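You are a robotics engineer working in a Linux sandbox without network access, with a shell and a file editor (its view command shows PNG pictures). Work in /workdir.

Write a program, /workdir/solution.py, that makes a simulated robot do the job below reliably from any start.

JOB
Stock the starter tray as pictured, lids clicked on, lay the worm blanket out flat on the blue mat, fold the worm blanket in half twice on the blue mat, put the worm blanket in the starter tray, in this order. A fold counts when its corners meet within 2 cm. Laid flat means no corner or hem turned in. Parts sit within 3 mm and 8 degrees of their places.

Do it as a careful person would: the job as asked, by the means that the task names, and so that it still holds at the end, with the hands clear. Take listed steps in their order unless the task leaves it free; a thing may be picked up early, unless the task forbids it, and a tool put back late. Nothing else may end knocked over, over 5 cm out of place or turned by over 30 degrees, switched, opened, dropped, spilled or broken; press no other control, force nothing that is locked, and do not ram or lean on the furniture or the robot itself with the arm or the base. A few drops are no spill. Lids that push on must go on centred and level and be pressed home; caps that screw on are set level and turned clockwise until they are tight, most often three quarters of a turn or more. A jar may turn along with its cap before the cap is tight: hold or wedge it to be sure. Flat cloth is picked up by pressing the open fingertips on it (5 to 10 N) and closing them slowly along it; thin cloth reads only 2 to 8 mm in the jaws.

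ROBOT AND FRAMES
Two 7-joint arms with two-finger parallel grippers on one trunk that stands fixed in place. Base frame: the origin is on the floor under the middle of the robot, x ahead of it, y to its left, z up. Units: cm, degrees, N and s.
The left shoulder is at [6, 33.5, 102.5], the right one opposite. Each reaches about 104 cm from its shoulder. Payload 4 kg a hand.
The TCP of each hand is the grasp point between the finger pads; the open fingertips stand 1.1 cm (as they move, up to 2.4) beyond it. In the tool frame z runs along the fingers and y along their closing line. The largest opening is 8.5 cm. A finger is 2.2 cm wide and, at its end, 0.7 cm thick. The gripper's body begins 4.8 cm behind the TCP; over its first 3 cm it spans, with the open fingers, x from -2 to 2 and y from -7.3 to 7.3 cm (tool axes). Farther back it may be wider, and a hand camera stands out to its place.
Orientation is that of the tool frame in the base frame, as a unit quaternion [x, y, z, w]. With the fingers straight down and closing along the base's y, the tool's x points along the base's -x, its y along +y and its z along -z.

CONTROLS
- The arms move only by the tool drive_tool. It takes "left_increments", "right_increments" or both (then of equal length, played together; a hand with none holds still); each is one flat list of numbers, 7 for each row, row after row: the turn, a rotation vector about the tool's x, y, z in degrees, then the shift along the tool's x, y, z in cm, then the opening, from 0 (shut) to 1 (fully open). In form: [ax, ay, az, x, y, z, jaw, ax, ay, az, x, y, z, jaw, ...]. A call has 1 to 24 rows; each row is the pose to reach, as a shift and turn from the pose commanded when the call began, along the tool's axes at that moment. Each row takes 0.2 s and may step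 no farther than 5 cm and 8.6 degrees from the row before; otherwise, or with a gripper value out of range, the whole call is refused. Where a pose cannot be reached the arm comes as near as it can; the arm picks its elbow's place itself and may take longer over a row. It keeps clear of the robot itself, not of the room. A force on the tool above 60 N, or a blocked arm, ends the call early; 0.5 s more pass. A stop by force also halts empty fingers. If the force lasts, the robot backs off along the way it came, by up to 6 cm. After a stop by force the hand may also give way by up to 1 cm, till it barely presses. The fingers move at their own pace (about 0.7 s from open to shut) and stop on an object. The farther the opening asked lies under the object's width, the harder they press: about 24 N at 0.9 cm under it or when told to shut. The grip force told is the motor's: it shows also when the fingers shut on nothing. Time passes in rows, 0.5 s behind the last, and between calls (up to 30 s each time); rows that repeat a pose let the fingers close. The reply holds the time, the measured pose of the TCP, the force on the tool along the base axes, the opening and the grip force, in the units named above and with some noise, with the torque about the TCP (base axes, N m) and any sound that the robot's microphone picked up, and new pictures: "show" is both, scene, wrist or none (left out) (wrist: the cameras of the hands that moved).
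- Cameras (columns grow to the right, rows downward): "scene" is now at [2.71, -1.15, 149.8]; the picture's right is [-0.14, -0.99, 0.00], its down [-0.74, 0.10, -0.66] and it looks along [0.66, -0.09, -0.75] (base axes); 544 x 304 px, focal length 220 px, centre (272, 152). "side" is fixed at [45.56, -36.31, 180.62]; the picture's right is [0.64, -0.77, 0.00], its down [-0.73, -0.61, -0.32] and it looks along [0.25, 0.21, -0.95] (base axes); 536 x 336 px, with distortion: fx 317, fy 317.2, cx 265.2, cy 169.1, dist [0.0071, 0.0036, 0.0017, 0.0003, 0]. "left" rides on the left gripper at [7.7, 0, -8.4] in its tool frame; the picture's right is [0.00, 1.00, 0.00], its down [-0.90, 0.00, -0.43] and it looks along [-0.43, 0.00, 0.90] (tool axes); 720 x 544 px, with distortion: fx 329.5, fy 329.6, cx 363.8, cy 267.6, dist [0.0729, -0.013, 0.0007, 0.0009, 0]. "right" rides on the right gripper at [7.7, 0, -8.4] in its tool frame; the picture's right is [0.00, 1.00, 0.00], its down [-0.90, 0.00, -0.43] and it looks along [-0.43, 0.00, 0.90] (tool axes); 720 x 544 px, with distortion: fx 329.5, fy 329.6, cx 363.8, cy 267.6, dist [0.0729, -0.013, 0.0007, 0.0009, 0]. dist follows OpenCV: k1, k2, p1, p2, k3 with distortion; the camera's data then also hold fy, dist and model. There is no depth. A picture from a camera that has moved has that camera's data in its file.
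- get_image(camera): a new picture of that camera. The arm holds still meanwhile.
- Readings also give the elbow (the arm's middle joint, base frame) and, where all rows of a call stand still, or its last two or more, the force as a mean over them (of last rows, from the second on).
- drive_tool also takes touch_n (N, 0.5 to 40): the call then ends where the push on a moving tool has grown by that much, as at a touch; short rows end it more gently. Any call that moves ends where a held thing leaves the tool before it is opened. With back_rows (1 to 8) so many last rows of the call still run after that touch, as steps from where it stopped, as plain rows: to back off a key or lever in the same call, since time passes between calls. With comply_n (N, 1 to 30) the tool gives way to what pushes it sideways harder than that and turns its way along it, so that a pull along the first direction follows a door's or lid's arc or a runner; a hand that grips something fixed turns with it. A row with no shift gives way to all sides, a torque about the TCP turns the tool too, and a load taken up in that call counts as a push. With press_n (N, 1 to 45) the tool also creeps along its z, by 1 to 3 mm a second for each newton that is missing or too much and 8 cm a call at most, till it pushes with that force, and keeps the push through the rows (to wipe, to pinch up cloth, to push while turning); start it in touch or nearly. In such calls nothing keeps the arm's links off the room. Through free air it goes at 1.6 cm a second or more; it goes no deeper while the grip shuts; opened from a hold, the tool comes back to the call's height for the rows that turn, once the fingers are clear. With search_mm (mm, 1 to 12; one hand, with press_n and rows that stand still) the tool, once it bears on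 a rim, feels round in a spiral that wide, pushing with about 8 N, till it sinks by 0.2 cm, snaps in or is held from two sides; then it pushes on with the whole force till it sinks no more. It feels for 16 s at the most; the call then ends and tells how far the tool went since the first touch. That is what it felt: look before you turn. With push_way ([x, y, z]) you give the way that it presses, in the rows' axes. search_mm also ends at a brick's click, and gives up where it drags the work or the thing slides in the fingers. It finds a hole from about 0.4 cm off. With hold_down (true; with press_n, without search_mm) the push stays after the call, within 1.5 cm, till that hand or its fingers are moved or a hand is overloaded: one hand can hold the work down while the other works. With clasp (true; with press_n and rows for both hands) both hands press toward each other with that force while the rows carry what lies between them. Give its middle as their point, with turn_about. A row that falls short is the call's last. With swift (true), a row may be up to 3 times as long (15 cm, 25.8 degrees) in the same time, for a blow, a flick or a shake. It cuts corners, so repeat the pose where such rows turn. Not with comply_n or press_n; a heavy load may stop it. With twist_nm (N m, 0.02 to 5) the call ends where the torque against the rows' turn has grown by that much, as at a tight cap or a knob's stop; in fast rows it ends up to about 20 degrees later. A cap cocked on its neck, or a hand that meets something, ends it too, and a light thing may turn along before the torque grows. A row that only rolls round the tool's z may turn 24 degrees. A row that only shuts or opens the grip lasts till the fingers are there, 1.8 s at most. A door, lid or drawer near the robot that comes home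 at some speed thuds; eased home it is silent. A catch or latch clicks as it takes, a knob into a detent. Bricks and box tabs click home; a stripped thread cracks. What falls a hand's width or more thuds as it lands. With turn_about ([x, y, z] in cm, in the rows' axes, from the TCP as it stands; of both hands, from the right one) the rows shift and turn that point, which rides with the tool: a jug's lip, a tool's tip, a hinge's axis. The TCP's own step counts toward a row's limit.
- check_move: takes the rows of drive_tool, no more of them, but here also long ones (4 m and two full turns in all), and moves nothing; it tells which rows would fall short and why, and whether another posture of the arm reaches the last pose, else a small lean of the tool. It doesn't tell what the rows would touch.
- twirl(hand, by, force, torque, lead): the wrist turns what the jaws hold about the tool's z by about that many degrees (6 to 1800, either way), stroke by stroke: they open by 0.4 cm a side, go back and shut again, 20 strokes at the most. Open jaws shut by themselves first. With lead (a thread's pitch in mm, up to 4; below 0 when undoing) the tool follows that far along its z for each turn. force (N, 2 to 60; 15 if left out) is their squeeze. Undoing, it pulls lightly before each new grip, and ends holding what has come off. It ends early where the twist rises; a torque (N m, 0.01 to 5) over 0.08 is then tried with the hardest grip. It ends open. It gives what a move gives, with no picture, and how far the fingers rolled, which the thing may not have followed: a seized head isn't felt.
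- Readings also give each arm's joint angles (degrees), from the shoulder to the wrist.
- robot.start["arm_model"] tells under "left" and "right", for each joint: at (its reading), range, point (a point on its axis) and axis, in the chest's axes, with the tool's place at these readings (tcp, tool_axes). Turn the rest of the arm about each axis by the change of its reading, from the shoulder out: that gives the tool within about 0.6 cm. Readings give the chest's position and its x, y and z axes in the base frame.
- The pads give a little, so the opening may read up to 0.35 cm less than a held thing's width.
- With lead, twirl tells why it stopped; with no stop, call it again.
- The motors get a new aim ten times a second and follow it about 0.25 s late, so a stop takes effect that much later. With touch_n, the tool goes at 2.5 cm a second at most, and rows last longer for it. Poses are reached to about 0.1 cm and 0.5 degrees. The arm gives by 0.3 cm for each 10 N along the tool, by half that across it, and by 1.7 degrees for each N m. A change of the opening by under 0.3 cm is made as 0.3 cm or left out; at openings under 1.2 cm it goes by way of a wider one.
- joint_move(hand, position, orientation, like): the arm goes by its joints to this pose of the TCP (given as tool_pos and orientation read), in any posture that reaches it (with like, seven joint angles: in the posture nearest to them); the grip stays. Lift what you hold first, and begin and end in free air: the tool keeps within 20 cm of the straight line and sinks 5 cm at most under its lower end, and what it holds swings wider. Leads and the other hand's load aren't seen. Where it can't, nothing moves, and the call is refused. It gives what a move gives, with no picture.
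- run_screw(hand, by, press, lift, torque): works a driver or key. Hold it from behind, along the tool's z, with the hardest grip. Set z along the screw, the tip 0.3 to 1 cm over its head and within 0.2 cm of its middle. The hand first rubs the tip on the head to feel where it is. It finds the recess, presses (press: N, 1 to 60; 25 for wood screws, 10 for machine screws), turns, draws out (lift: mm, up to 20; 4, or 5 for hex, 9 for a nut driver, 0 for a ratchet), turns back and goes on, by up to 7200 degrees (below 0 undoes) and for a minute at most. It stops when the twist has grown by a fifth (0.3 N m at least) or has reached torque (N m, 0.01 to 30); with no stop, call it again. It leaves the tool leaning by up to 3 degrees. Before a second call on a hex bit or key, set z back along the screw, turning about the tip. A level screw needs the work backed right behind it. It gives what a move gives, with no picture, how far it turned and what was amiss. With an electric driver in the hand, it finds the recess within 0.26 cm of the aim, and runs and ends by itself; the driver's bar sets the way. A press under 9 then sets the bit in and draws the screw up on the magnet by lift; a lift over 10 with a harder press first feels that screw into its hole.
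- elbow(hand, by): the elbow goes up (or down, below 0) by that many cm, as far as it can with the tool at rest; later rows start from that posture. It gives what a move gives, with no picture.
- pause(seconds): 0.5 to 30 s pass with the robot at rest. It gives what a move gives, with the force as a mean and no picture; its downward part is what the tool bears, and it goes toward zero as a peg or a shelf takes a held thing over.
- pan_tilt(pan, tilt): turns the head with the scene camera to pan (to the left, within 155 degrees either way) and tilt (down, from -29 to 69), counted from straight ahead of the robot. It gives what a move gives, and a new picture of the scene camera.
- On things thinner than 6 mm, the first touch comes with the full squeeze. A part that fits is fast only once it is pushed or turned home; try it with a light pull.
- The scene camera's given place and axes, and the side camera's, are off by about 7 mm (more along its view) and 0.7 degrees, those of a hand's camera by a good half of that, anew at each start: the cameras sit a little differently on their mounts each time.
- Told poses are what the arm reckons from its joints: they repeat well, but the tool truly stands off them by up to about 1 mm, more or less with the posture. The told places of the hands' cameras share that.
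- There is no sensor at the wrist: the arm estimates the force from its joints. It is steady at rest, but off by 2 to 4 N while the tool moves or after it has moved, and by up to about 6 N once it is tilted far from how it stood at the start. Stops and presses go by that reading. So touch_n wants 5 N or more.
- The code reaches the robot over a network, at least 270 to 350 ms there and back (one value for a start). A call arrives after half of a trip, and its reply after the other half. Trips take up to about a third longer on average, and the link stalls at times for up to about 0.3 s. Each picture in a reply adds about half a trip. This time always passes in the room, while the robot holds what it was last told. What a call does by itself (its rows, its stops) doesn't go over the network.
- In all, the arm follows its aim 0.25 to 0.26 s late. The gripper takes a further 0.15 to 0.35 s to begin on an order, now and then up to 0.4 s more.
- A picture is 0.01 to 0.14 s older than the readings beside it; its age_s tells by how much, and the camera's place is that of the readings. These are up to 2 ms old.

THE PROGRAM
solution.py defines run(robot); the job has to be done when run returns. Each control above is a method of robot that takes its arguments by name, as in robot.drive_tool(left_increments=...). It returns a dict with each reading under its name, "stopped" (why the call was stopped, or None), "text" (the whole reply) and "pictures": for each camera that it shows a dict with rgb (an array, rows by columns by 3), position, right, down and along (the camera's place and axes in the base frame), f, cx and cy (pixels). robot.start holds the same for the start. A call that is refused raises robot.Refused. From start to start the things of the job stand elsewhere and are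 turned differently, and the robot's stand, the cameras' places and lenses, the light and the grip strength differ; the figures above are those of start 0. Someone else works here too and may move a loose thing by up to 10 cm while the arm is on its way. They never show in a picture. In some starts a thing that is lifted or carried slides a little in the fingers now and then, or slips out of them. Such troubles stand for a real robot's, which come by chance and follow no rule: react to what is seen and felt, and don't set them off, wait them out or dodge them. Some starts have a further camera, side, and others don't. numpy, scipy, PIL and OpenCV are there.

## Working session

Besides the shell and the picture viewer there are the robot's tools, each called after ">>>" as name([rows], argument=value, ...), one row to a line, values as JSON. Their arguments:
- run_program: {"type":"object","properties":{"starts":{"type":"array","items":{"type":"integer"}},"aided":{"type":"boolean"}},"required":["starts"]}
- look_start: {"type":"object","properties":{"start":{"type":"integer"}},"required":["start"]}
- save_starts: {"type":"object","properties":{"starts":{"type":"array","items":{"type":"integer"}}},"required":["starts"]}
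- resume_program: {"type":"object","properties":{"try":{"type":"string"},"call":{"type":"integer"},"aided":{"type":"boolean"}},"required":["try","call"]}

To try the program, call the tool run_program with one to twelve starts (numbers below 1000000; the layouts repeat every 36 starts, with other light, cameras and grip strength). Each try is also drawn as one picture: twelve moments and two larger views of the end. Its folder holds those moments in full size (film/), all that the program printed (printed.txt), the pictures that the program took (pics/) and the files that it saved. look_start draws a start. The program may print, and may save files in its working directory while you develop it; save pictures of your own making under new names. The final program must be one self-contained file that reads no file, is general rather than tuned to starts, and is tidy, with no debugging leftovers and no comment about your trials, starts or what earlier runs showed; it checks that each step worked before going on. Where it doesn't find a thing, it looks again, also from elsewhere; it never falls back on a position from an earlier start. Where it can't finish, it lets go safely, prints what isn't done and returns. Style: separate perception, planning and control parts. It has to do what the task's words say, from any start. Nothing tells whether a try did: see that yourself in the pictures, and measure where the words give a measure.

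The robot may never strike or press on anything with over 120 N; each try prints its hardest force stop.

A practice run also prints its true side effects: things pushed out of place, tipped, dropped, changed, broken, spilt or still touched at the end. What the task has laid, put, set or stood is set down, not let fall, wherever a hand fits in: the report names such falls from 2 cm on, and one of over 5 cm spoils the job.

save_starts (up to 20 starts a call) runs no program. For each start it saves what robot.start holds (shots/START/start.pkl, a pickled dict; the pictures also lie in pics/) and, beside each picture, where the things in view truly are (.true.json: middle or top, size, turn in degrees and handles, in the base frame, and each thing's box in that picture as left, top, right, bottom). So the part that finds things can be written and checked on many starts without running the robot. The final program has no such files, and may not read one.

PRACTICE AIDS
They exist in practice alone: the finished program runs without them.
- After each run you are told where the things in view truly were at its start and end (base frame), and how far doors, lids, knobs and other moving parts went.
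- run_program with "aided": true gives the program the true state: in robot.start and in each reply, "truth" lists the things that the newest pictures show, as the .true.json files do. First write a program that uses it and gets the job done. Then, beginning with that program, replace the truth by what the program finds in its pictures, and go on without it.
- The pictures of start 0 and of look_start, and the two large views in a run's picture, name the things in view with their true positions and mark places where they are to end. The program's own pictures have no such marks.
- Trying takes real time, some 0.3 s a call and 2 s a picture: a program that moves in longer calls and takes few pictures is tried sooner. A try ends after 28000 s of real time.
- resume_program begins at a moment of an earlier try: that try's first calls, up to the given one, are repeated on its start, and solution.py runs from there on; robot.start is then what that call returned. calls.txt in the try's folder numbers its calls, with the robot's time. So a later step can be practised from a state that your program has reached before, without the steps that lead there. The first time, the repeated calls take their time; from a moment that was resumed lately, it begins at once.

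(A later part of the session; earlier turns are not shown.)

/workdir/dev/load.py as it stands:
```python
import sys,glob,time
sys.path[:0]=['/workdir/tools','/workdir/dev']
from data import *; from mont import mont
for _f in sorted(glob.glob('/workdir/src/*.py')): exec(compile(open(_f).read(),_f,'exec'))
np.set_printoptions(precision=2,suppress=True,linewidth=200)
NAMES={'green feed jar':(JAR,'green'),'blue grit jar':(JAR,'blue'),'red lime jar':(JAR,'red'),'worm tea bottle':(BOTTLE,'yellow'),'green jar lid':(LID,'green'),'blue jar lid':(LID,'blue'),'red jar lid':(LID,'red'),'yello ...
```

```bash
cd /workdir; grep -n "" runs/030_start39/log.txt | sed -n 1,60p | cut -c1-230; grep -h "STOP" runs/030_start*/log.txt | grep -v "touch\b" | grep -v "touch_n" | cut -c1-330 | head -30
```

```text
1:1 t8/6 unwind:1178<run  l[ 52.02  31.99 104.01] F[-1 -1  1] w8.51 g0    | B [[70.7, 11.7, 74.4], [61.2, -0.3, 74.5], [76.3, 12.4, 77.2], [79.4, 17.7, 74.3]] open 0.23 top 80.8
2:2 t17/13 unwind:1178<run  r[ 52.02 -21.96 104.  ] F[ 0 -1  1] w8.51 g0   
3:3 t19/15 find_tray:1293<stock<tolerant  r[ 65.92 -28.1  104.03] F[ 2  0 -2] w8.51 g0   
4:4 PIC find_tray:1293<stock<tolerant right
5:5 t23/22 find_tray:1299<stock<tolerant  r[ 76.09 -42.08  89.41] F[1 2 1] w8.51 g0   
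6:6 PIC find_tray:1299<stock<tolerant right
7:7 t26/26 find_tray:1299<stock<tolerant  r[ 73.11 -47.1   89.28] F[2 1 0] w8.51 g0   
8:8 PIC find_tray:1299<stock<tolerant right
9:9 t31/32 find_tray:1299<stock<tolerant  r[ 73.05 -38.15  89.38] F[0 0 0] w8.51 g0   
10:10 PIC find_tray:1299<stock<tolerant right
11:11 t34/36 find_tray:1299<stock<tolerant  r[ 73.08 -40.15  93.37] F[ 2 -1  0] w8.51 g0   
12:12 PIC find_tray:1299<stock<tolerant right
13:13 t38/43 find_parts:1331<take<bring  r[ 68.01 -27.9   96.98] F[ 2 -2  2] w8.51 g0   
14:14 PIC find_parts:1331<take<bring right
15:15 t42/50 find_parts:1331<take<bring  r[ 64.95 -37.98  97.98] F[ 1 -1  0] w8.51 g0   
16:16 PIC find_parts:1331<take<bring right
17:17 t46/57 take:1348<bring<install  r[ 62.47 -21.88  83.44] F[0 2 3] w5.0 g0   
18:18 PIC take:1349<bring<install right
19:19 t48/60 take:1352<bring<install  r[ 62.46 -21.93  83.43] F[0 1 2] w5.0 g0   
20:20 t50/63 take:1353<bring<install {'touch_n': 8} r[ 62.49 -21.98  79.28] F[1 0 2] w5.0 g0   
21:21 t52/65 take:1357<bring<install  r[ 62.49 -22.    79.33] F[1 0 2] w3.6 g43   
22:22 PIC take:1359<bring<install right
23:23 t54/70 bring:1392<install<stock  r[ 62.45 -22.11  86.04] F[0 1 0] w3.6 g43   
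24:24 t56/73 bring:1393<install<stock  r[ 73.06 -33.88  85.9 ] F[1 1 0] w2.48 g0 STOP stopped in row 7 (right hand): the held thing left the tool  
25:trouble: stopped in row 7 (right hand): the held thing left the tool
26:25 t58/75 back_off:1479<stock<tolerant  r[ 73.07 -33.88  85.92] F[0 1 0] w3.47 g0   
27:26 t59/77 back_off:1480<stock<tolerant  r[ 73.02 -33.88  89.93] F[0 0 1] w3.47 g0   
28:27 t62/79 follow_tray:1310<install<stock  r[ 66.16 -28.1  103.92] F[0 2 2] w8.51 g0   
29:28 PIC follow_tray:1310<install<stock right
30:29 t65/84 seen_in_place:1445<install<stock  r[ 81.67 -33.79  87.12] F[1 0 1] w8.51 g0   
31:30 PIC seen_in_place:1445<install<stock right
32:31 t68/88 seen_in_place:1445<install<stock  r[ 73.68 -39.97  86.77] F[1 0 1] w8.51 g0   
33:32 PIC seen_in_place:1445<install<stock right
34:33 t70/93 find_parts:1331<take<bring  r[ 68.02 -28.08  96.96] F[ 1  0 -1] w8.51 g0   
35:34 PIC find_parts:1331<take<bring right
36:35 t74/100 find_parts:1331<take<bring  r[ 64.91 -37.97  97.98] F[1 0 1] w8.51 g0   
37:36 PIC find_parts:1331<take<bring right
38:37 t79/106 find_parts:1331<take<bring  r[64.03 -7.95 98.07] F[1 1 1] w8.51 g0   
39:38 PIC find_parts:1331<take<bring right
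40:39 t83/115 find_parts:1331<take<bring  r[ 45.93 -25.05 100.07] F[0 0 1] w8.51 g0   
41:40 PIC find_parts:1331<take<bring right
42:41 t88/121 find_parts:1331<take<bring  r[50.   -2.01 99.93] F[ 0 -1  0] w8.51 g0   
43:42 PIC find_parts:1331<take<bring right
44:43 t93/129 find_parts:1331<take<bring  r[ 62.07 -29.88 103.86] F[1 0 0] w8.51 g0   
45:44 PIC find_parts:1331<take<bring right
46:trouble: the green jar was not found
47:45 t97/136 back_off:1479<stock<tolerant  r[ 62.07 -29.87 103.85] F[1 0 0] w8.51 g0   
48:46 t98/137 back_off:1480<stock<tolerant  r[ 62.07 -29.87 103.85] F[1 0 0] w8.51 g0   
49:47 t99/138 follow_tray:1310<install<stock  r[ 66.01 -27.98 103.99] F[-1  1  0] w8.51 g0   
50:48 PIC follow_tray:1310<install<stock right
51:49 t103/144 seen_in_place:1445<install<stock  r[ 81.71 -34.05  86.99] F[ 0  2 -1] w8.51 g0   
52:50 PIC seen_in_place:1445<install<stock right
53:51 t106/148 seen_in_place:1445<install<stock  r[ 73.7  -39.88  86.74] F[0 1 1] w8.51 g0   
54:52 PIC seen_in_place:1445<install<stock right
55:53 t108/152 find_parts:1331<take<bring  r[ 67.99 -28.    97.15] F[ 1 -1  2] w8.51 g0   
56:54 PIC find_parts:1331<take<bring right
57:55 t112/158 find_parts:1331<take<bring  r[ 65.02 -38.09  97.98] F[1 0 1] w8.51 g0   
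58:56 PIC find_parts:1331<take<bring right
59:57 t116/164 find_parts:1331<take<bring  r[63.93 -7.99 98.04] F[2 0 3] w8.51 g0   
60:58 PIC find_parts:1331<take<bring right
265 t598/1600 close_on:1579<take<spread {'press_n': 9} l[82.1  25.23 76.77] F[ 2 -2  0] w2.97 g0 r[80.56 -5.91 76.75] F[-3 -3  3] w2.97 g0 STOP stopped in row 2 (left hand): the held thing left the tool   | B [[59.4, 20.8, 74.3], [55.0, -5.7, 74.8], [81.5, -7.9, 75.1], [83.8, 25.8, 74.3]] open 0.82 top 77.0
373 t823/2057 close_on:1579<take<fold_across {'press_n': 9} l[80.74 11.29 76.95] F[-1  0  1] w0.92 g1 r[56.91 11.17 76.96] F[-1 -4  2] w1.09 g0 STOP stopped in row 6 (right hand): the held thing left the tool   | B [[56.6, 28.5, 75.8], [56.0, -6.9, 74.3], [83.8, -6.1, 74.4], [82.3, 28.5, 74.8]] open 0.93 top 75.8
24 t56/73 bring:1393<install<stock  r[ 73.06 -33.88  85.9 ] F[1 1 0] w2.48 g0 STOP stopped in row 7 (right hand): the held thing left the tool  
326 t700/1642 tauten:1630<spread<lay_flat  l[77.7  23.1  83.25] F[1 0 1] w0.0 g25 r[78.03 -7.08 83.23] F[-1  1  1] w0.19 g30 STOP stopped in row 3 (left hand): the held thing left the tool   | B [[57.5, 27.9, 75.5], [56.1, -9.1, 74.3], [78.8, -7.6, 80.6], [80.9, 21.6, 74.3]] open 0.87 top 82.0
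233 t473/960 close_on:1579<take<spread {'press_n': 9} l[62.04 28.08 76.84] F[-3  1 -1] w1.52 g0 r[57.85 -3.34 76.86] F[ 1 -1  0] w1.55 g0 STOP stopped in row 5 (left hand): the held thing left the tool   | B [[65.0, 29.2, 74.3], [57.3, -3.9, 74.8], [82.9, -9.3, 74.9], [86.6, 20.5, 74.3]] open 0.82 top 77.2
94 t175/270 bring:1392<install<stock  r[ 55.32 -26.04  84.73] F[-2  0 -1] w2.81 g0 STOP stopped in row 4 (right hand): the held thing left the tool  
244 t487/927 close_on:1579<take<spread {'press_n': 9} l[64.34 29.24 76.79] F[1 0 0] w2.76 g0 r[57.88 -4.92 76.78] F[-2  1  3] w2.59 g1 STOP stopped in row 3 (left hand): the held thing left the tool   | B [[64.4, 29.8, 75.6], [56.8, -5.4, 74.7], [81.8, -6.4, 74.3], [79.8, 27.4, 74.3]] open 0.81 top 78.6
560 t1333/4058 close_on:1579<take<spread {'press_n': 9} l[72.44 13.76 76.91] F[-1 -1  2] w2.28 g1 r[ 55.94 -14.04  76.64] F[-3 -1  2] w2.11 g0 STOP stopped in row 4 (left hand): the held thing left the tool   | B [[55.2, -17.0, 75.0], [73.5, 14.0, 74.8], [55.0, 29.4, 75.2], [73.6, 0.5, 74.3]] open 0.53 top 76.4
360 t776/2045 close_on:1579<take<spread {'press_n': 9} l[56.7  23.25 76.68] F[0 0 1] w3.8 g0 r[73.55 -1.15 76.74] F[0 2 3] w3.76 g0 STOP stopped in row 1 (left hand): the held thing left the tool   | B [[52.6, -12.3, 74.1], [73.9, 11.1, 74.3], [57.0, 26.3, 75.6], [74.7, -0.9, 74.6]] open 0.53 top 76.2
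600 t1413/3798 close_on:1579<take<spread {'press_n': 9} l[55.41 27.16 76.7 ] F[-1  0  3] w3.12 g0 r[74.49 -0.68 76.8 ] F[0 1 1] w3.2 g1 STOP stopped in row 2 (right hand): the held thing left the tool   | B [[56.9, -16.9, 74.5], [75.8, 15.1, 75.3], [54.4, 28.2, 76.4], [75.7, -0.9, 74.3]] open 0.57 top 76.6
362 t831/2230 tauten:1630<spread<lay_flat  l[70.07 23.17 94.76] F[ 2 -1 -1] w0.0 g25 r[69.38 -8.11 94.85] F[-1 -1  0] w0.19 g31 STOP stopped in row 11 (left hand): the held thing left the tool   | B [[79.5, -12.9, 74.2], [79.2, 22.4, 75.0], [65.6, 18.6, 74.3], [68.3, -9.3, 94.3]] open 0.48 top 94.3
```

```bash
cd /workdir; cat tools/show.py | head -70; cat src/40_plan.py
```

```text
# show.py run start pattern first count cols scale [crop] -> v/a.png ; marks true blanket corners
exec(open('/workdir/dev/load.py').read())
import re
def marked(m,crop=None):
    d=picture(m['file']); v=View(d,(m['mount'] or {}).get(m['cam'])); im=d['rgb'][:,:,::-1].copy()
    im=np.clip(im.astype(float)*min(2.0,200/np.percentile(im,95)),0,255).astype(np.uint8)
    b=m['T'].get('worm blanket')
    if b:
        for i,c in enumerate(b['own_corners']):
            u=v.project(np.array(c)).astype(int); cv2.circle(im,tuple(u),3,(0,0,255),-1); cv2.putText(im,str(i),tuple(u+[4,-4]),0,0.6,(0,255,0),2)
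    return im if crop is None else im[crop[2]:crop[3],crop[0]:crop[1]]
def pick(run,s,pat): return [m for m in shots(f'{run}_start{s}') if re.search(pat,m['who']+' '+m['cam'])]
if __name__=='__main__':
    run,ss,pat,sl,cols,scale=sys.argv[1:7]; crop=[int(x) for x in sys.argv[7].split(',')] if len(sys.argv)>7 else None
    ims=[];lab=[]
    for s in ss.split(','):
        ms=pick(run,s,pat); ms=eval(f'ms[{sl}]') if ':' in sl else [ms[int(i)] for i in sl.split(',') if -len(ms)<=int(i)<len(ms)]
        for m in ms: ims.append(marked(m,crop)); lab.append(f"s{s} #{m['n']} {m['cam'][0]} {m['who'].split('<')[0]}")
    cv2.imwrite('v/a.png',mont(ims,int(cols),float(scale),lab))
# ======================================================================== planning: the arms

SHOULDER = {"left": np.array([6, 33.5, 102.5]), "right": np.array([6, -33.5, 102.5])}
WRIST_BACK = 31.0       # from the TCP to the middle of the wrist
EASY_REACH = 70.0       # from the shoulder to the middle of the wrist
FULL_OPEN = 8.5
TIP = 2.4               # shut fingertips beyond the TCP
REST = {"left": (52, 32, 104), "right": (52, -22, 104)}
REST_JOINTS = [0, 15, 0, 95, 0, 55, 0]


def hand_axes(yaw, pitch):
    """Tool axes with the fingers down, leaning by pitch toward the heading yaw, the camera on that side."""
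    return Rotation.from_euler("ZYX", [yaw, -pitch, 180], degrees=True).as_matrix()


def tip_length(opening):
    """How far the fingertips stand beyond the TCP."""
    return np.interp(opening, [0, 2, 4, 5, 6, 7, 8.5], [2.4, 2.38, 2.2, 2.03, 1.82, 1.55, 1.1])


def radial(hand, p):
    return heading(np.asarray(p)[:2] - SHOULDER[hand][:2])


def stretch(hand, tcp, axes):
    return dist(tcp - WRIST_BACK * axes[:, 2], SHOULDER[hand])


def least_pitch(hand, tcp, yaw, at_least):
    """The most upright lean at this heading with which the hand reaches tcp easily."""
    for pitch in range(at_least, 61):
        if stretch(hand, tcp, hand_axes(yaw, pitch)) <= EASY_REACH:
            break
    return pitch


def clearance(tcp, axes, opening, obstacles):
    """Room between the fingers, with their linkage, and obstacles given as (foot, radius, height)."""
    sections = ((0, 0.7, 1.1), (1.5, 1.1, 1.1), (3, 1.5, 1.3), (4.5, 2.4, 1.4), (6, 3.2, 1.8), (7.5, 3.4, 2.0))
    hull = tcp + np.array([(x, side * y, tip_length(opening) - back)
                           for back, thick, half in sections for x in (-half, 0, half)
                           for y in (opening / 2, opening / 2 + thick) for side in (1, -1)]) @ axes.T
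    return min(np.maximum(dist(hull[:, :2], p[:2]) - r, hull[:, 2] - p[2] - h).min() for p, r, h in obstacles)


# ======================================================================== planning: the kit

@dataclass
class Grip:
    yaw: float
    pitch: float
    offset: np.ndarray      # TCP from the part's foot, for yaw 0
    opening: float

    @property
    def axes(self):
        return hand_axes(self.yaw, self.pitch)

    def tcp(self, foot):
        return foot + turn(UP, self.yaw) @ self.offset


def posts(rings, table):
    """The tray's walls as a row of thin obstacles."""
    corners = tray_corners(rings)
    return [(xyz(p, table), 0.2, TRAY_WALL)
            for a, b in zip(corners, np.roll(corners, 1, axis=0)) for p in np.linspace(a, b, 30)]


def seat_height(colour, level):
    """Height of a seated part's foot over its ring's; level 0 is the container, level 1 its lid."""
    return level * (KIT[colour][0].height - LID_DEPTH)


def plan_grip(shape, foot, ring, obstacles):
    """A grip that keeps clear of the obstacles and still reaches the ring with the part upright."""
    pitch = least_pitch("right", ring + 15 * UP, 0, 15)
    lowest = {JAR: 2.9, BOTTLE: 3.9}.get(shape, 0.3)
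    tips = np.array([0.25, 0, lowest + 1.1 * np.sin(np.radians(pitch))])
    offset = tips - tip_length(2 * shape.radius) * hand_axes(0, pitch)[:, 2]
    opening = 2 * shape.radius + 1.4

    def merit(grip):
        room = min(clearance(grip.tcp(foot), grip.axes, opening, obstacles), 1.2)
        too_far = max(stretch("right", grip.tcp(foot) + 8 * UP, grip.axes) - EASY_REACH, 0)
        return room - too_far - 0.003 * abs(grip.yaw - radial("right", foot))

    return max((Grip(yaw, pitch, offset, opening) for yaw in range(-90, 101, 5)), key=merit)


def carry_height(a, b, obstacles):
    """Height at which a foot carried from a to b passes over the obstacles."""
    path = np.linspace(a[:2], b[:2], 40)
    tops = [p[2] + h for p, r, h in obstacles if dist(path, p[:2]).min() < r + 4.0]
    return max(tops + [a[2], b[2]]) + 1.2
```

```bash
cd /workdir; sed -n 94,175p runs/030_start43/log.txt | cut -c1-250; head -c 600 runs/030_start43/printed.txt; cat src/20_parts.py
```

```text
94 t175/270 bring:1392<install<stock  r[ 55.32 -26.04  84.73] F[-2  0 -1] w2.81 g0 STOP stopped in row 4 (right hand): the held thing left the tool  
trouble: stopped in row 4 (right hand): the held thing left the tool
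95 t177/272 back_off:1479<stock<tolerant  r[ 55.31 -26.03  84.71] F[-2  0 -2] w3.79 g0   
96 t178/273 back_off:1480<stock<tolerant  r[ 55.34 -26.03  89.95] F[-3  0 -1] w3.79 g0   
97 t180/275 follow_tray:1310<install<stock  r[ 66.01 -28.05 104.  ] F[-3  1  0] w8.52 g0   
98 PIC follow_tray:1310<install<stock right
99 t183/280 seen_in_place:1445<install<stock  r[ 82.   -33.73  86.92] F[-2  1  1] w8.52 g0   
100 PIC seen_in_place:1445<install<stock right
101 t186/285 seen_in_place:1445<install<stock  r[ 73.92 -39.88  86.97] F[-3  0  1] w8.52 g0   
102 PIC seen_in_place:1445<install<stock right
103 t190/290 find_parts:1331<take<bring  r[ 56.05 -27.89 100.03] F[-3 -2  0] w8.52 g0   
104 PIC find_parts:1331<take<bring right
105 t193/297 take:1348<bring<install  r[ 50.46 -27.17  80.59] F[-2 -1  0] w5.33 g0   
106 PIC take:1349<bring<install right
107 t195/300 take:1352<bring<install  r[ 50.29 -27.13  80.73] F[-1 -1  0] w5.33 g0   
108 t197/303 take:1353<bring<install {'touch_n': 8} r[ 50.18 -27.1   76.69] F[-2 -1  1] w5.33 g0   
109 t199/305 take:1357<bring<install  r[ 50.18 -27.09  76.73] F[-2 -1  1] w3.89 g41   
110 PIC take:1359<bring<install right
111 t202/310 bring:1392<install<stock  r[ 50.16 -27.09  87.37] F[-2 -1  1] w3.89 g41   
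112 t206/316 bring:1393<install<stock  r[ 81.23 -42.73  87.44] F[-5 -2  0] w3.89 g40   
113 PIC bring:1395<install<stock right
114 t208/321 seat_part:1414<bring<install  r[ 85.25 -42.56  83.41] F[-2 -1  1] w3.89 g40   
115 t210/323 seat_part:1416<bring<install {'touch_n': 7} r[ 85.24 -42.66  82.57] F[-2  0  3] w3.89 g41 STOP stopped in row 5 (right hand): the force on the tool changed by as much as was asked  
116 t212/326 seat_part:1418<bring<install {'press_n': 8} r[ 85.22 -42.65  82.53] F[-3 -1  7] w3.89 g41   
117 t229/356 seat_part:1420<bring<install {'press_n': 10, 'search_mm': 4} r[ 85.29 -42.65  82.52] F[-4 -2  7] w3.89 g41  TEXT the right tool went since the first touch: [0.07, -0.01, -0.02] 
118 t230/359 bring:1392<install<stock  r[ 85.17 -42.63  86.5 ] F[-2  0  0] w3.89 g40   
   SHORT right 0.9 [-6.0, 60.9, 7.3, 44.2, -12.6, 51.5, 13.9]
119 t232/362 bring:1393<install<stock  r[ 81.14 -42.68  87.49] F[-1 -1  0] w3.89 g40   
120 PIC bring:1395<install<stock right
121 t234/368 seat_part:1414<bring<install  r[ 85.21 -42.78  83.38] F[-4  0  0] w3.89 g41   
122 t236/370 seat_part:1416<bring<install {'touch_n': 7} r[ 85.22 -42.66  82.6 ] F[-2 -1  2] w3.89 g40 STOP stopped in row 6 (right hand): the force on the tool changed by as much as was asked  
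123 t238/374 seat_part:1418<bring<install {'press_n': 8} r[ 85.26 -42.67  82.56] F[-3  0  7] w3.89 g40   
124 t255/403 seat_part:1420<bring<install {'press_n': 10, 'search_mm': 4} r[ 85.37 -42.73  82.56] F[-4  1  8] w3.89 g40  TEXT the right tool went since the first touch: [0.08, -0.04, -0.01] 
125 t256/405 bring:1392<install<stock  r[ 85.2  -42.77  86.56] F[-2  0 -1] w3.89 g40   
   SHORT right 0.9 [-6.4, 61.1, 6.4, 43.6, -11.6, 52.0, 13.2]
126 t257/407 bring:1393<install<stock  r[ 81.13 -42.7   87.59] F[-1 -1 -1] w3.89 g40   
127 PIC bring:1395<install<stock right
128 t260/413 seat_part:1414<bring<install  r[ 85.17 -42.78  83.23] F[-3 -1 -1] w3.89 g41   
129 t262/417 seat_part:1416<bring<install {'touch_n': 7} r[ 85.18 -42.77  82.61] F[-3  0  0] w3.89 g40 STOP stopped in row 5 (right hand): the force on the tool changed by as much as was asked  
130 t263/420 seat_part:1418<bring<install {'press_n': 8} r[ 85.32 -42.81  82.53] F[-5  1  8] w3.89 g40   
131 t280/449 seat_part:1420<bring<install {'press_n': 10, 'search_mm': 4} r[ 85.37 -42.82  82.54] F[-4 -1  8] w3.89 g40  TEXT the right tool went since the first touch: [0.05, -0.03, 0.0] 
132 t282/452 bring:1392<install<stock  r[ 85.25 -42.86  86.56] F[-4  0  0] w3.89 g40   
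   SHORT right 0.9 [-7.0, 61.3, 5.3, 43.1, -10.7, 52.2, 13.5]
133 t283/454 bring:1393<install<stock  r[ 81.11 -42.71  87.48] F[-2  0  0] w3.89 g40   
134 PIC bring:1395<install<stock right
135 t286/459 seat_part:1414<bring<install  r[ 85.19 -42.8   83.37] F[-2  1  1] w3.89 g40   
136 t288/461 seat_part:1416<bring<install {'touch_n': 7} r[ 85.29 -42.8   82.59] F[-2 -1  2] w3.89 g40 STOP stopped in row 6 (right hand): the force on the tool changed by as much as was asked  
137 t289/464 seat_part:1418<bring<install {'press_n': 8} r[ 85.32 -42.79  82.54] F[-3 -1  7] w3.89 g40   
138 t306/495 seat_part:1420<bring<install {'press_n': 10, 'search_mm': 4} r[ 85.43 -42.86  82.52] F[-4  0 11] w3.89 g40  TEXT the right tool went since the first touch: [0.09, -0.03, -0.01] 
139 t311/504 set_back:1435<bring<install  r[ 49.69 -27.49  77.73] F[-3  0  1] w3.89 g40   
   SHORT right 0.9 [1.0, 35.9, -6.2, 130.9, -8.4, -10.3, 14.1]
140 t313/507 set_back:1437<bring<install {'touch_n': 6} r[ 50.28 -27.11  76.75] F[-4 -1  5] w3.89 g40   
141 t315/510 set_back:1438<bring<install  r[ 50.27 -27.09  76.76] F[-3  0  1] w5.35 g0   
trouble: the green lid would not go home
142 t317/512 back_off:1479<stock<tolerant  r[ 50.27 -27.09  76.76] F[-4  0  1] w6.36 g0   
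143 t319/514 back_off:1480<stock<tolerant  r[ 50.25 -27.09  89.77] F[-4  0  0] w6.36 g0   
144 t321/516 follow_tray:1310<install<stock  r[ 65.98 -27.99 103.91] F[-1  0  0] w8.52 g0   
145 PIC follow_tray:1310<install<stock right
146 t325/522 seen_in_place:1445<install<stock  r[ 82.   -33.87  87.  ] F[-3  1  2] w8.52 g0   
147 PIC seen_in_place:1445<install<stock right
148 t327/526 seen_in_place:1445<install<stock  r[ 73.85 -39.84  86.98] F[-3  1  1] w8.52 g0   
149 PIC seen_in_place:1445<install<stock right
150 t331/531 find_parts:1331<take<bring  r[ 56.1  -27.89  99.79] F[-2 -1  0] w8.52 g0   
151 PIC find_parts:1331<take<bring right
152 t334/537 take:1348<bring<install  r[ 50.37 -27.35  80.74] F[-2 -1  2] w5.33 g0   
153 PIC take:1349<bring<install right
154 t336/540 take:1352<bring<install  r[ 50.35 -27.18  80.69] F[-3 -1  2] w5.33 g0   
155 t338/543 take:1353<bring<install {'touch_n': 8} r[ 50.29 -27.12  76.65] F[-2 -1  2] w5.33 g0   
156 t340/545 take:1357<bring<install  r[ 50.3  -27.12  76.68] F[-2 -1  2] w3.89 g40   
157 PIC take:1359<bring<install right
158 t343/551 bring:1392<install<stock  r[ 50.38 -27.09  87.35] F[-2  0  0] w3.79 g39   
159 t347/558 bring:1393<install<stock  r[ 81.27 -42.69  87.29] F[-4 -1  1] w3.79 g38   
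160 PIC bring:1395<install<stock right
161 t349/564 seat_part:1414<bring<install  r[ 85.23 -42.83  83.3 ] F[-4 -1  0] w3.79 g38   
162 t351/568 seat_part:1416<bring<install {'touch_n': 7} r[ 85.27 -42.79  82.61] F[-3 -1  1] w3.79 g38 STOP stopped in row 5 (right hand): the force on the tool changed by as much as was asked  
163 t353/571 seat_part:1418<bring<install {'press_n': 8} r[ 85.31 -42.78  82.54] F[-3 -1  7] w3.79 g38   
164 t370/614 seat_part:1420<bring<install {'press_n': 10, 'search_mm': 4} r[ 85.29 -42.73  82.53] F[-3  0 10] w3.79 g38  TEXT the right tool went since the first touch: [-0.03, 0.05, -0.01] 
165 t371/618 bring:1392<install<stock  r[ 85.17 -42.72  86.53] F[-2  0  0] w3.79 g38   
   SHORT right 0.8 [-8.2, 61.1, 0.3, 43.7, -4.4, 51.4, 10.8]
166 t372/621 bring:1393<install<stock  r[ 81.09 -42.85  87.37] F[-3  0  1] w3.79 g38   
167 PIC bring:1395<install<stock right
168 t375/628 seat_part:1414<bring<install  r[ 85.28 -42.8   83.22] F[-4  0  1] w3.79 g38   
CRASH SystemError: out of time
# ======================================================================== perception: round parts

ANGLES = np.linspace(0, 2 * np.pi, 48, endpoint=False)
CIRCLE = np.stack([np.cos(ANGLES), np.sin(ANGLES), 0 * ANGLES], axis=-1)
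TANGENT = np.cross(UP, CIRCLE)


@dataclass(frozen=True)
class Shape:
    """A round thing. Radii and heights count from the middle of its foot."""
    name: str
    radius: float
    height: float
    faces: tuple    # (r0, z0, r1, z1, paint) going up the outside; paint None is the thing's own colour
    rims: tuple     # (r, z) of edges that show from above, unless a higher one hides them
    bands: tuple    # (r, z) of edges that show on the side facing the camera


RING = Shape("ring", 2.26, 1.35, ((2.2, 1.35, 1.94, 1.35, None),), ((2.26, 1.35), (1.88, 1.35)), ())
JAR = Shape("jar", 1.8, 5.5,
            ((1.8, 0.3, 1.8, 1.4, "white"), (1.8, 1.85, 1.8, 3.5, None), (1.8, 3.9, 1.8, 4.5, "white"),
             (1.55, 4.7, 1.55, 5.4, "white"), (1.4, 5.5, 0.3, 5.5, "white")),
            ((1.42, 5.47), (1.78, 4.52)), ((1.8, 1.68), (1.8, 3.68)))
BOTTLE = Shape("bottle", 1.8, 8.5,
               ((1.8, 1.9, 1.8, 3.6, None), (1.8, 4.1, 1.8, 5.9, "brown"), (1.7, 6.2, 1.0, 7.2, "brown")),
               ((0.75, 8.5), (1.8, 6.0)), ((1.81, 1.75), (1.81, 3.85)))
LID = Shape("lid", 1.95, 1.4, ((1.95, 0.3, 1.95, 1.3, None), (1.8, 1.35, 0.3, 1.35, None)),
            ((1.92, 1.33),), ((1.95, 0.05),))
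CAP = Shape("cap", 1.25, 1.6, ((1.25, 0.3, 1.25, 1.5, None), (1.1, 1.55, 0.2, 1.55, None)),
            ((1.22, 1.52),), ((1.25, 0.05),))

# Each ring takes the container of its own colour, and that takes its matching lid.
KIT = {"green": (JAR, LID), "blue": (JAR, LID), "red": (JAR, LID), "yellow": (BOTTLE, CAP)}
LID_DEPTH = 0.9         # by which a lid that is home overlaps its container
TRAY_FLOOR = 0.35       # above the table
TRAY_WALL = 3.0
RING_PITCH = 5.1


def outline(view, shape, feet, axes=np.eye(3), every=1):
    """Edge points of a shape standing at each of feet, their picture normals, and which of them show."""
    feet = np.asarray(feet, float)[..., None, :]
    spokes, tangents = CIRCLE[::every] @ axes.T, TANGENT[::every] @ axes.T
    points, normals, shown = [], [], []
    for r, z in shape.rims + shape.bands:
        p = feet + r * spokes + z * axes[:, 2]
        step = view.project(p + 0.05 * tangents) - view.project(p)
        sight = unit(view.place - p)
        clear = ((sight * spokes).sum(axis=-1) > 0.12) | ((r, z) in shape.rims)
        for wide, high in shape.rims:
            if high > z:
                passing = p + sight * ((high - z) / (sight @ axes[:, 2]))[..., None]
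                clear &= dist(passing, feet + high * axes[:, 2]) > wide + 0.08
        points.append(p)
        normals.append(unit(step[..., ::-1] * [1, -1]))
        shown.append(clear)
    return np.concatenate(points, -2), np.concatenate(normals, -2), np.concatenate(shown, -1)


def edge_score(view, shape, feet, axes=np.eye(3), every=1):
    """How well the picture's edges follow the shape's, from 0 to 1."""
    points, normals, shown = outline(view, shape, feet, axes, every)
    contrast = view.contrast(view.project(points), normals)
    return (contrast / (contrast + 0.06) * shown).sum(axis=-1) / shown.sum(axis=-1)


def paint_score(view, shape, colour, feet, axes=np.eye(3)):
    """How well the picture's colours agree with the shape's, from 0 to 1."""
    feet = np.asarray(feet, float)[..., None, :]
    spokes = CIRCLE[::3] @ axes.T
    sums = {}
    for r0, z0, r1, z1, paint in shape.faces:
        normal = unit((z1 - z0) * spokes + (r0 - r1) * axes[:, 2])
        for t in (0.15, 0.85):
            p = feet + (r0 + t * (r1 - r0)) * spokes + (z0 + t * (z1 - z0)) * axes[:, 2]
            weight = np.maximum((unit(view.place - p) * normal).sum(axis=-1), 0)
            like = view.sample(view.paint(paint or colour), view.project(p))
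            hit, total = sums.get(paint, (0, 0))
            sums[paint] = hit + (like * weight).sum(axis=-1), total + weight.sum(axis=-1)
    return np.prod([hit / (total + 0.3) for hit, total in sums.values()], axis=0)


def match(view, shape, colour, feet, axes=np.eye(3)):
    return paint_score(view, shape, colour, feet, axes) * edge_score(view, shape, feet, axes, every=2)


def box(centre, reach, step):
    """Grid points round centre; reach gives the half extent along each axis."""
    spans = [np.arange(-r, r + 1e-6, step) for r in reach]
    return np.asarray(centre, float) + np.array(list(product(*spans)))


def best_of(score, places):
    values = score(places)
    return places[values.argmax()], values.max()


def sweep(view, shape, colour, z, region):
    """Best match anywhere in region (x0, x1, y0, y1) for a shape with its foot at z: (foot, score)."""
    feet = xyz(grid(np.arange(*region[:2], 0.25), np.arange(*region[2:], 0.25)).reshape(-1, 2), z)
    r0, z0, r1, z1, _ = next(face for face in shape.faces if face[4] is None)
    toward = unit(xyz(view.place - feet, 0))
    probe = view.project(feet + (r0 + r1) / 2 * toward + (z0 + z1) / 2 * UP)
    feet = feet[view.sample(view.paint(colour), probe) > 0.4]
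    if not len(feet):
        return None, 0.0
    values = np.concatenate([match(view, shape, colour, part) for part in np.array_split(feet, len(feet) // 3000 + 1)])
    return best_of(lambda p: match(view, shape, colour, p), box(feet[values.argmax()], (0.3, 0.3, 0), 0.1))


def edge_marks(view, shape, foot, axes=np.eye(3), span=2.2):
    """Picture edges near the shape's: (points from the foot in its axes, pixels found, normals, share found)."""
    points, normals, shown = outline(view, shape, foot, axes)
    pixels, strength = view.edges(view.project(points[shown]), normals[shown], span)
    good = strength > 0.025
    return (points[shown][good] - foot) @ axes, pixels[good], normals[shown][good], good.mean()


def misfit(view, marks, foot, axes=np.eye(3)):
    points, pixels, normals, _ = marks
    return ((view.project(foot + points @ axes.T) - pixels) * normals).sum(axis=-1)


def pin_down(view, shape, guess, reach=1.0):
    """Exact foot of an upright shape near guess, at the same height, and the share of its edges seen."""
    foot, _ = best_of(lambda p: edge_score(view, shape, p, every=2), box(guess, (reach, reach, 0), 0.07))
    for span in (2.6, 2.0):
        marks = edge_marks(view, shape, foot, span=span)
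        if marks[3] < 0.3:
            return foot, 0.0
        fit = least_squares(lambda p: misfit(view, marks, xyz(p, foot[2])), foot[:2], loss="soft_l1", f_scale=0.4)
        foot = xyz(fit.x, foot[2])
    return foot, marks[3] * np.mean(np.abs(fit.fun) < 1.0)


def sag(view, shape, foot):
    """The foot of a held part, which may have slid down between the fingers."""
    feet = foot + np.arange(-1.3, 0.25, 0.05)[:, None] * UP
    return best_of(lambda p: edge_score(view, shape, p) - 0.02 * dist(p, foot), feet)[0]


def refit(old, seen):
    """All of old, moved as a whole onto the three or more of them that were seen again; None if they disagree."""
    for names in [tuple(seen)] * (len(seen) > 3) + list(combinations(seen, 3)):
        a, b = (np.array([places[name] for name in names]) for places in (old, seen))
        da, db = a - a.mean(axis=0), b - b.mean(axis=0)
        spin = turn(UP, np.degrees(np.arctan2(cross2(da, db).sum(), (da * db).sum())))
        if dist(da @ spin.T, db).max() < 0.4:
            return {name: b.mean(axis=0) + spin @ (place - a.mean(axis=0)) for name, place in old.items()}
    return None


def find_rings(view, z, region):
    """Feet of the four rings, by colour; None unless they stand in an even row."""
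    rings = {}
    for colour in KIT:
        rings[colour], score = sweep(view, RING, colour, z, region)
        if score < 0.2:
            return None
    gaps = sorted(dist(a, b) for a, b in combinations(rings.values(), 2))
    return rings if np.allclose(gaps, RING_PITCH * np.array([1, 1, 1, 2, 2, 3]), rtol=0.1) else None


def tray_frame(rings):
    """Middle of the row of rings, the way along the row and the way from it into the big bay."""
    feet = np.array(list(rings.values()))[:, :2]
    middle = feet.mean(axis=0)
    along = np.linalg.svd(feet - middle)[2][0]
    along = along * np.sign(along[0])
    return middle, along, square(along)


def tray_corners(rings):
    middle, along, inward = tray_frame(rings)
    return middle + np.array([(-10.75, -3.2), (10.75, -3.2), (10.75, 29.8), (-10.75, 29.8)]) @ [along, inward]


def seat_camera(views, rings):
    """From pictures of the empty rings taken from several sides: the camera's seat and the rings' feet."""
    start = np.array(list(rings.values()))
    seen = []
    for view, (i, colour) in product(views, enumerate(rings)):
        def score(p):
            return match(view, RING, colour, p)
        foot, _ = best_of(score, box(start[i], (1.8, 1.8, 0), 0.15))
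        ray = unit(foot + RING.height * UP - view.place)
        foot, quality = best_of(score, np.concatenate([box(foot + k * ray, (0.12, 0.12, 0), 0.06)
                                                       for k in np.arange(-2, 2.1, 0.25)]))
        if quality > 0.35:
            seen.append((view, i, edge_marks(view, RING, foot)))
    if len({id(view) for view, _, _ in seen}) < 3:
        return None

    def residuals(x):
        for view in views:
            view.remount(x[:6])
        feet = xyz(x[7:].reshape(-1, 2), x[6])
        return np.concatenate([misfit(view, marks, feet[i]) for view, i, marks in seen] + [2 * x[:6]])

    fit = least_squares(residuals, np.r_[np.zeros(6), start[0, 2], start[:, :2].ravel()], loss="soft_l1", f_scale=0.4)
    if np.median(np.abs(fit.fun)) > 0.45:
        return None
    return fit.x[:6], dict(zip(rings, xyz(fit.x[7:].reshape(-1, 2), fit.x[6])))
```

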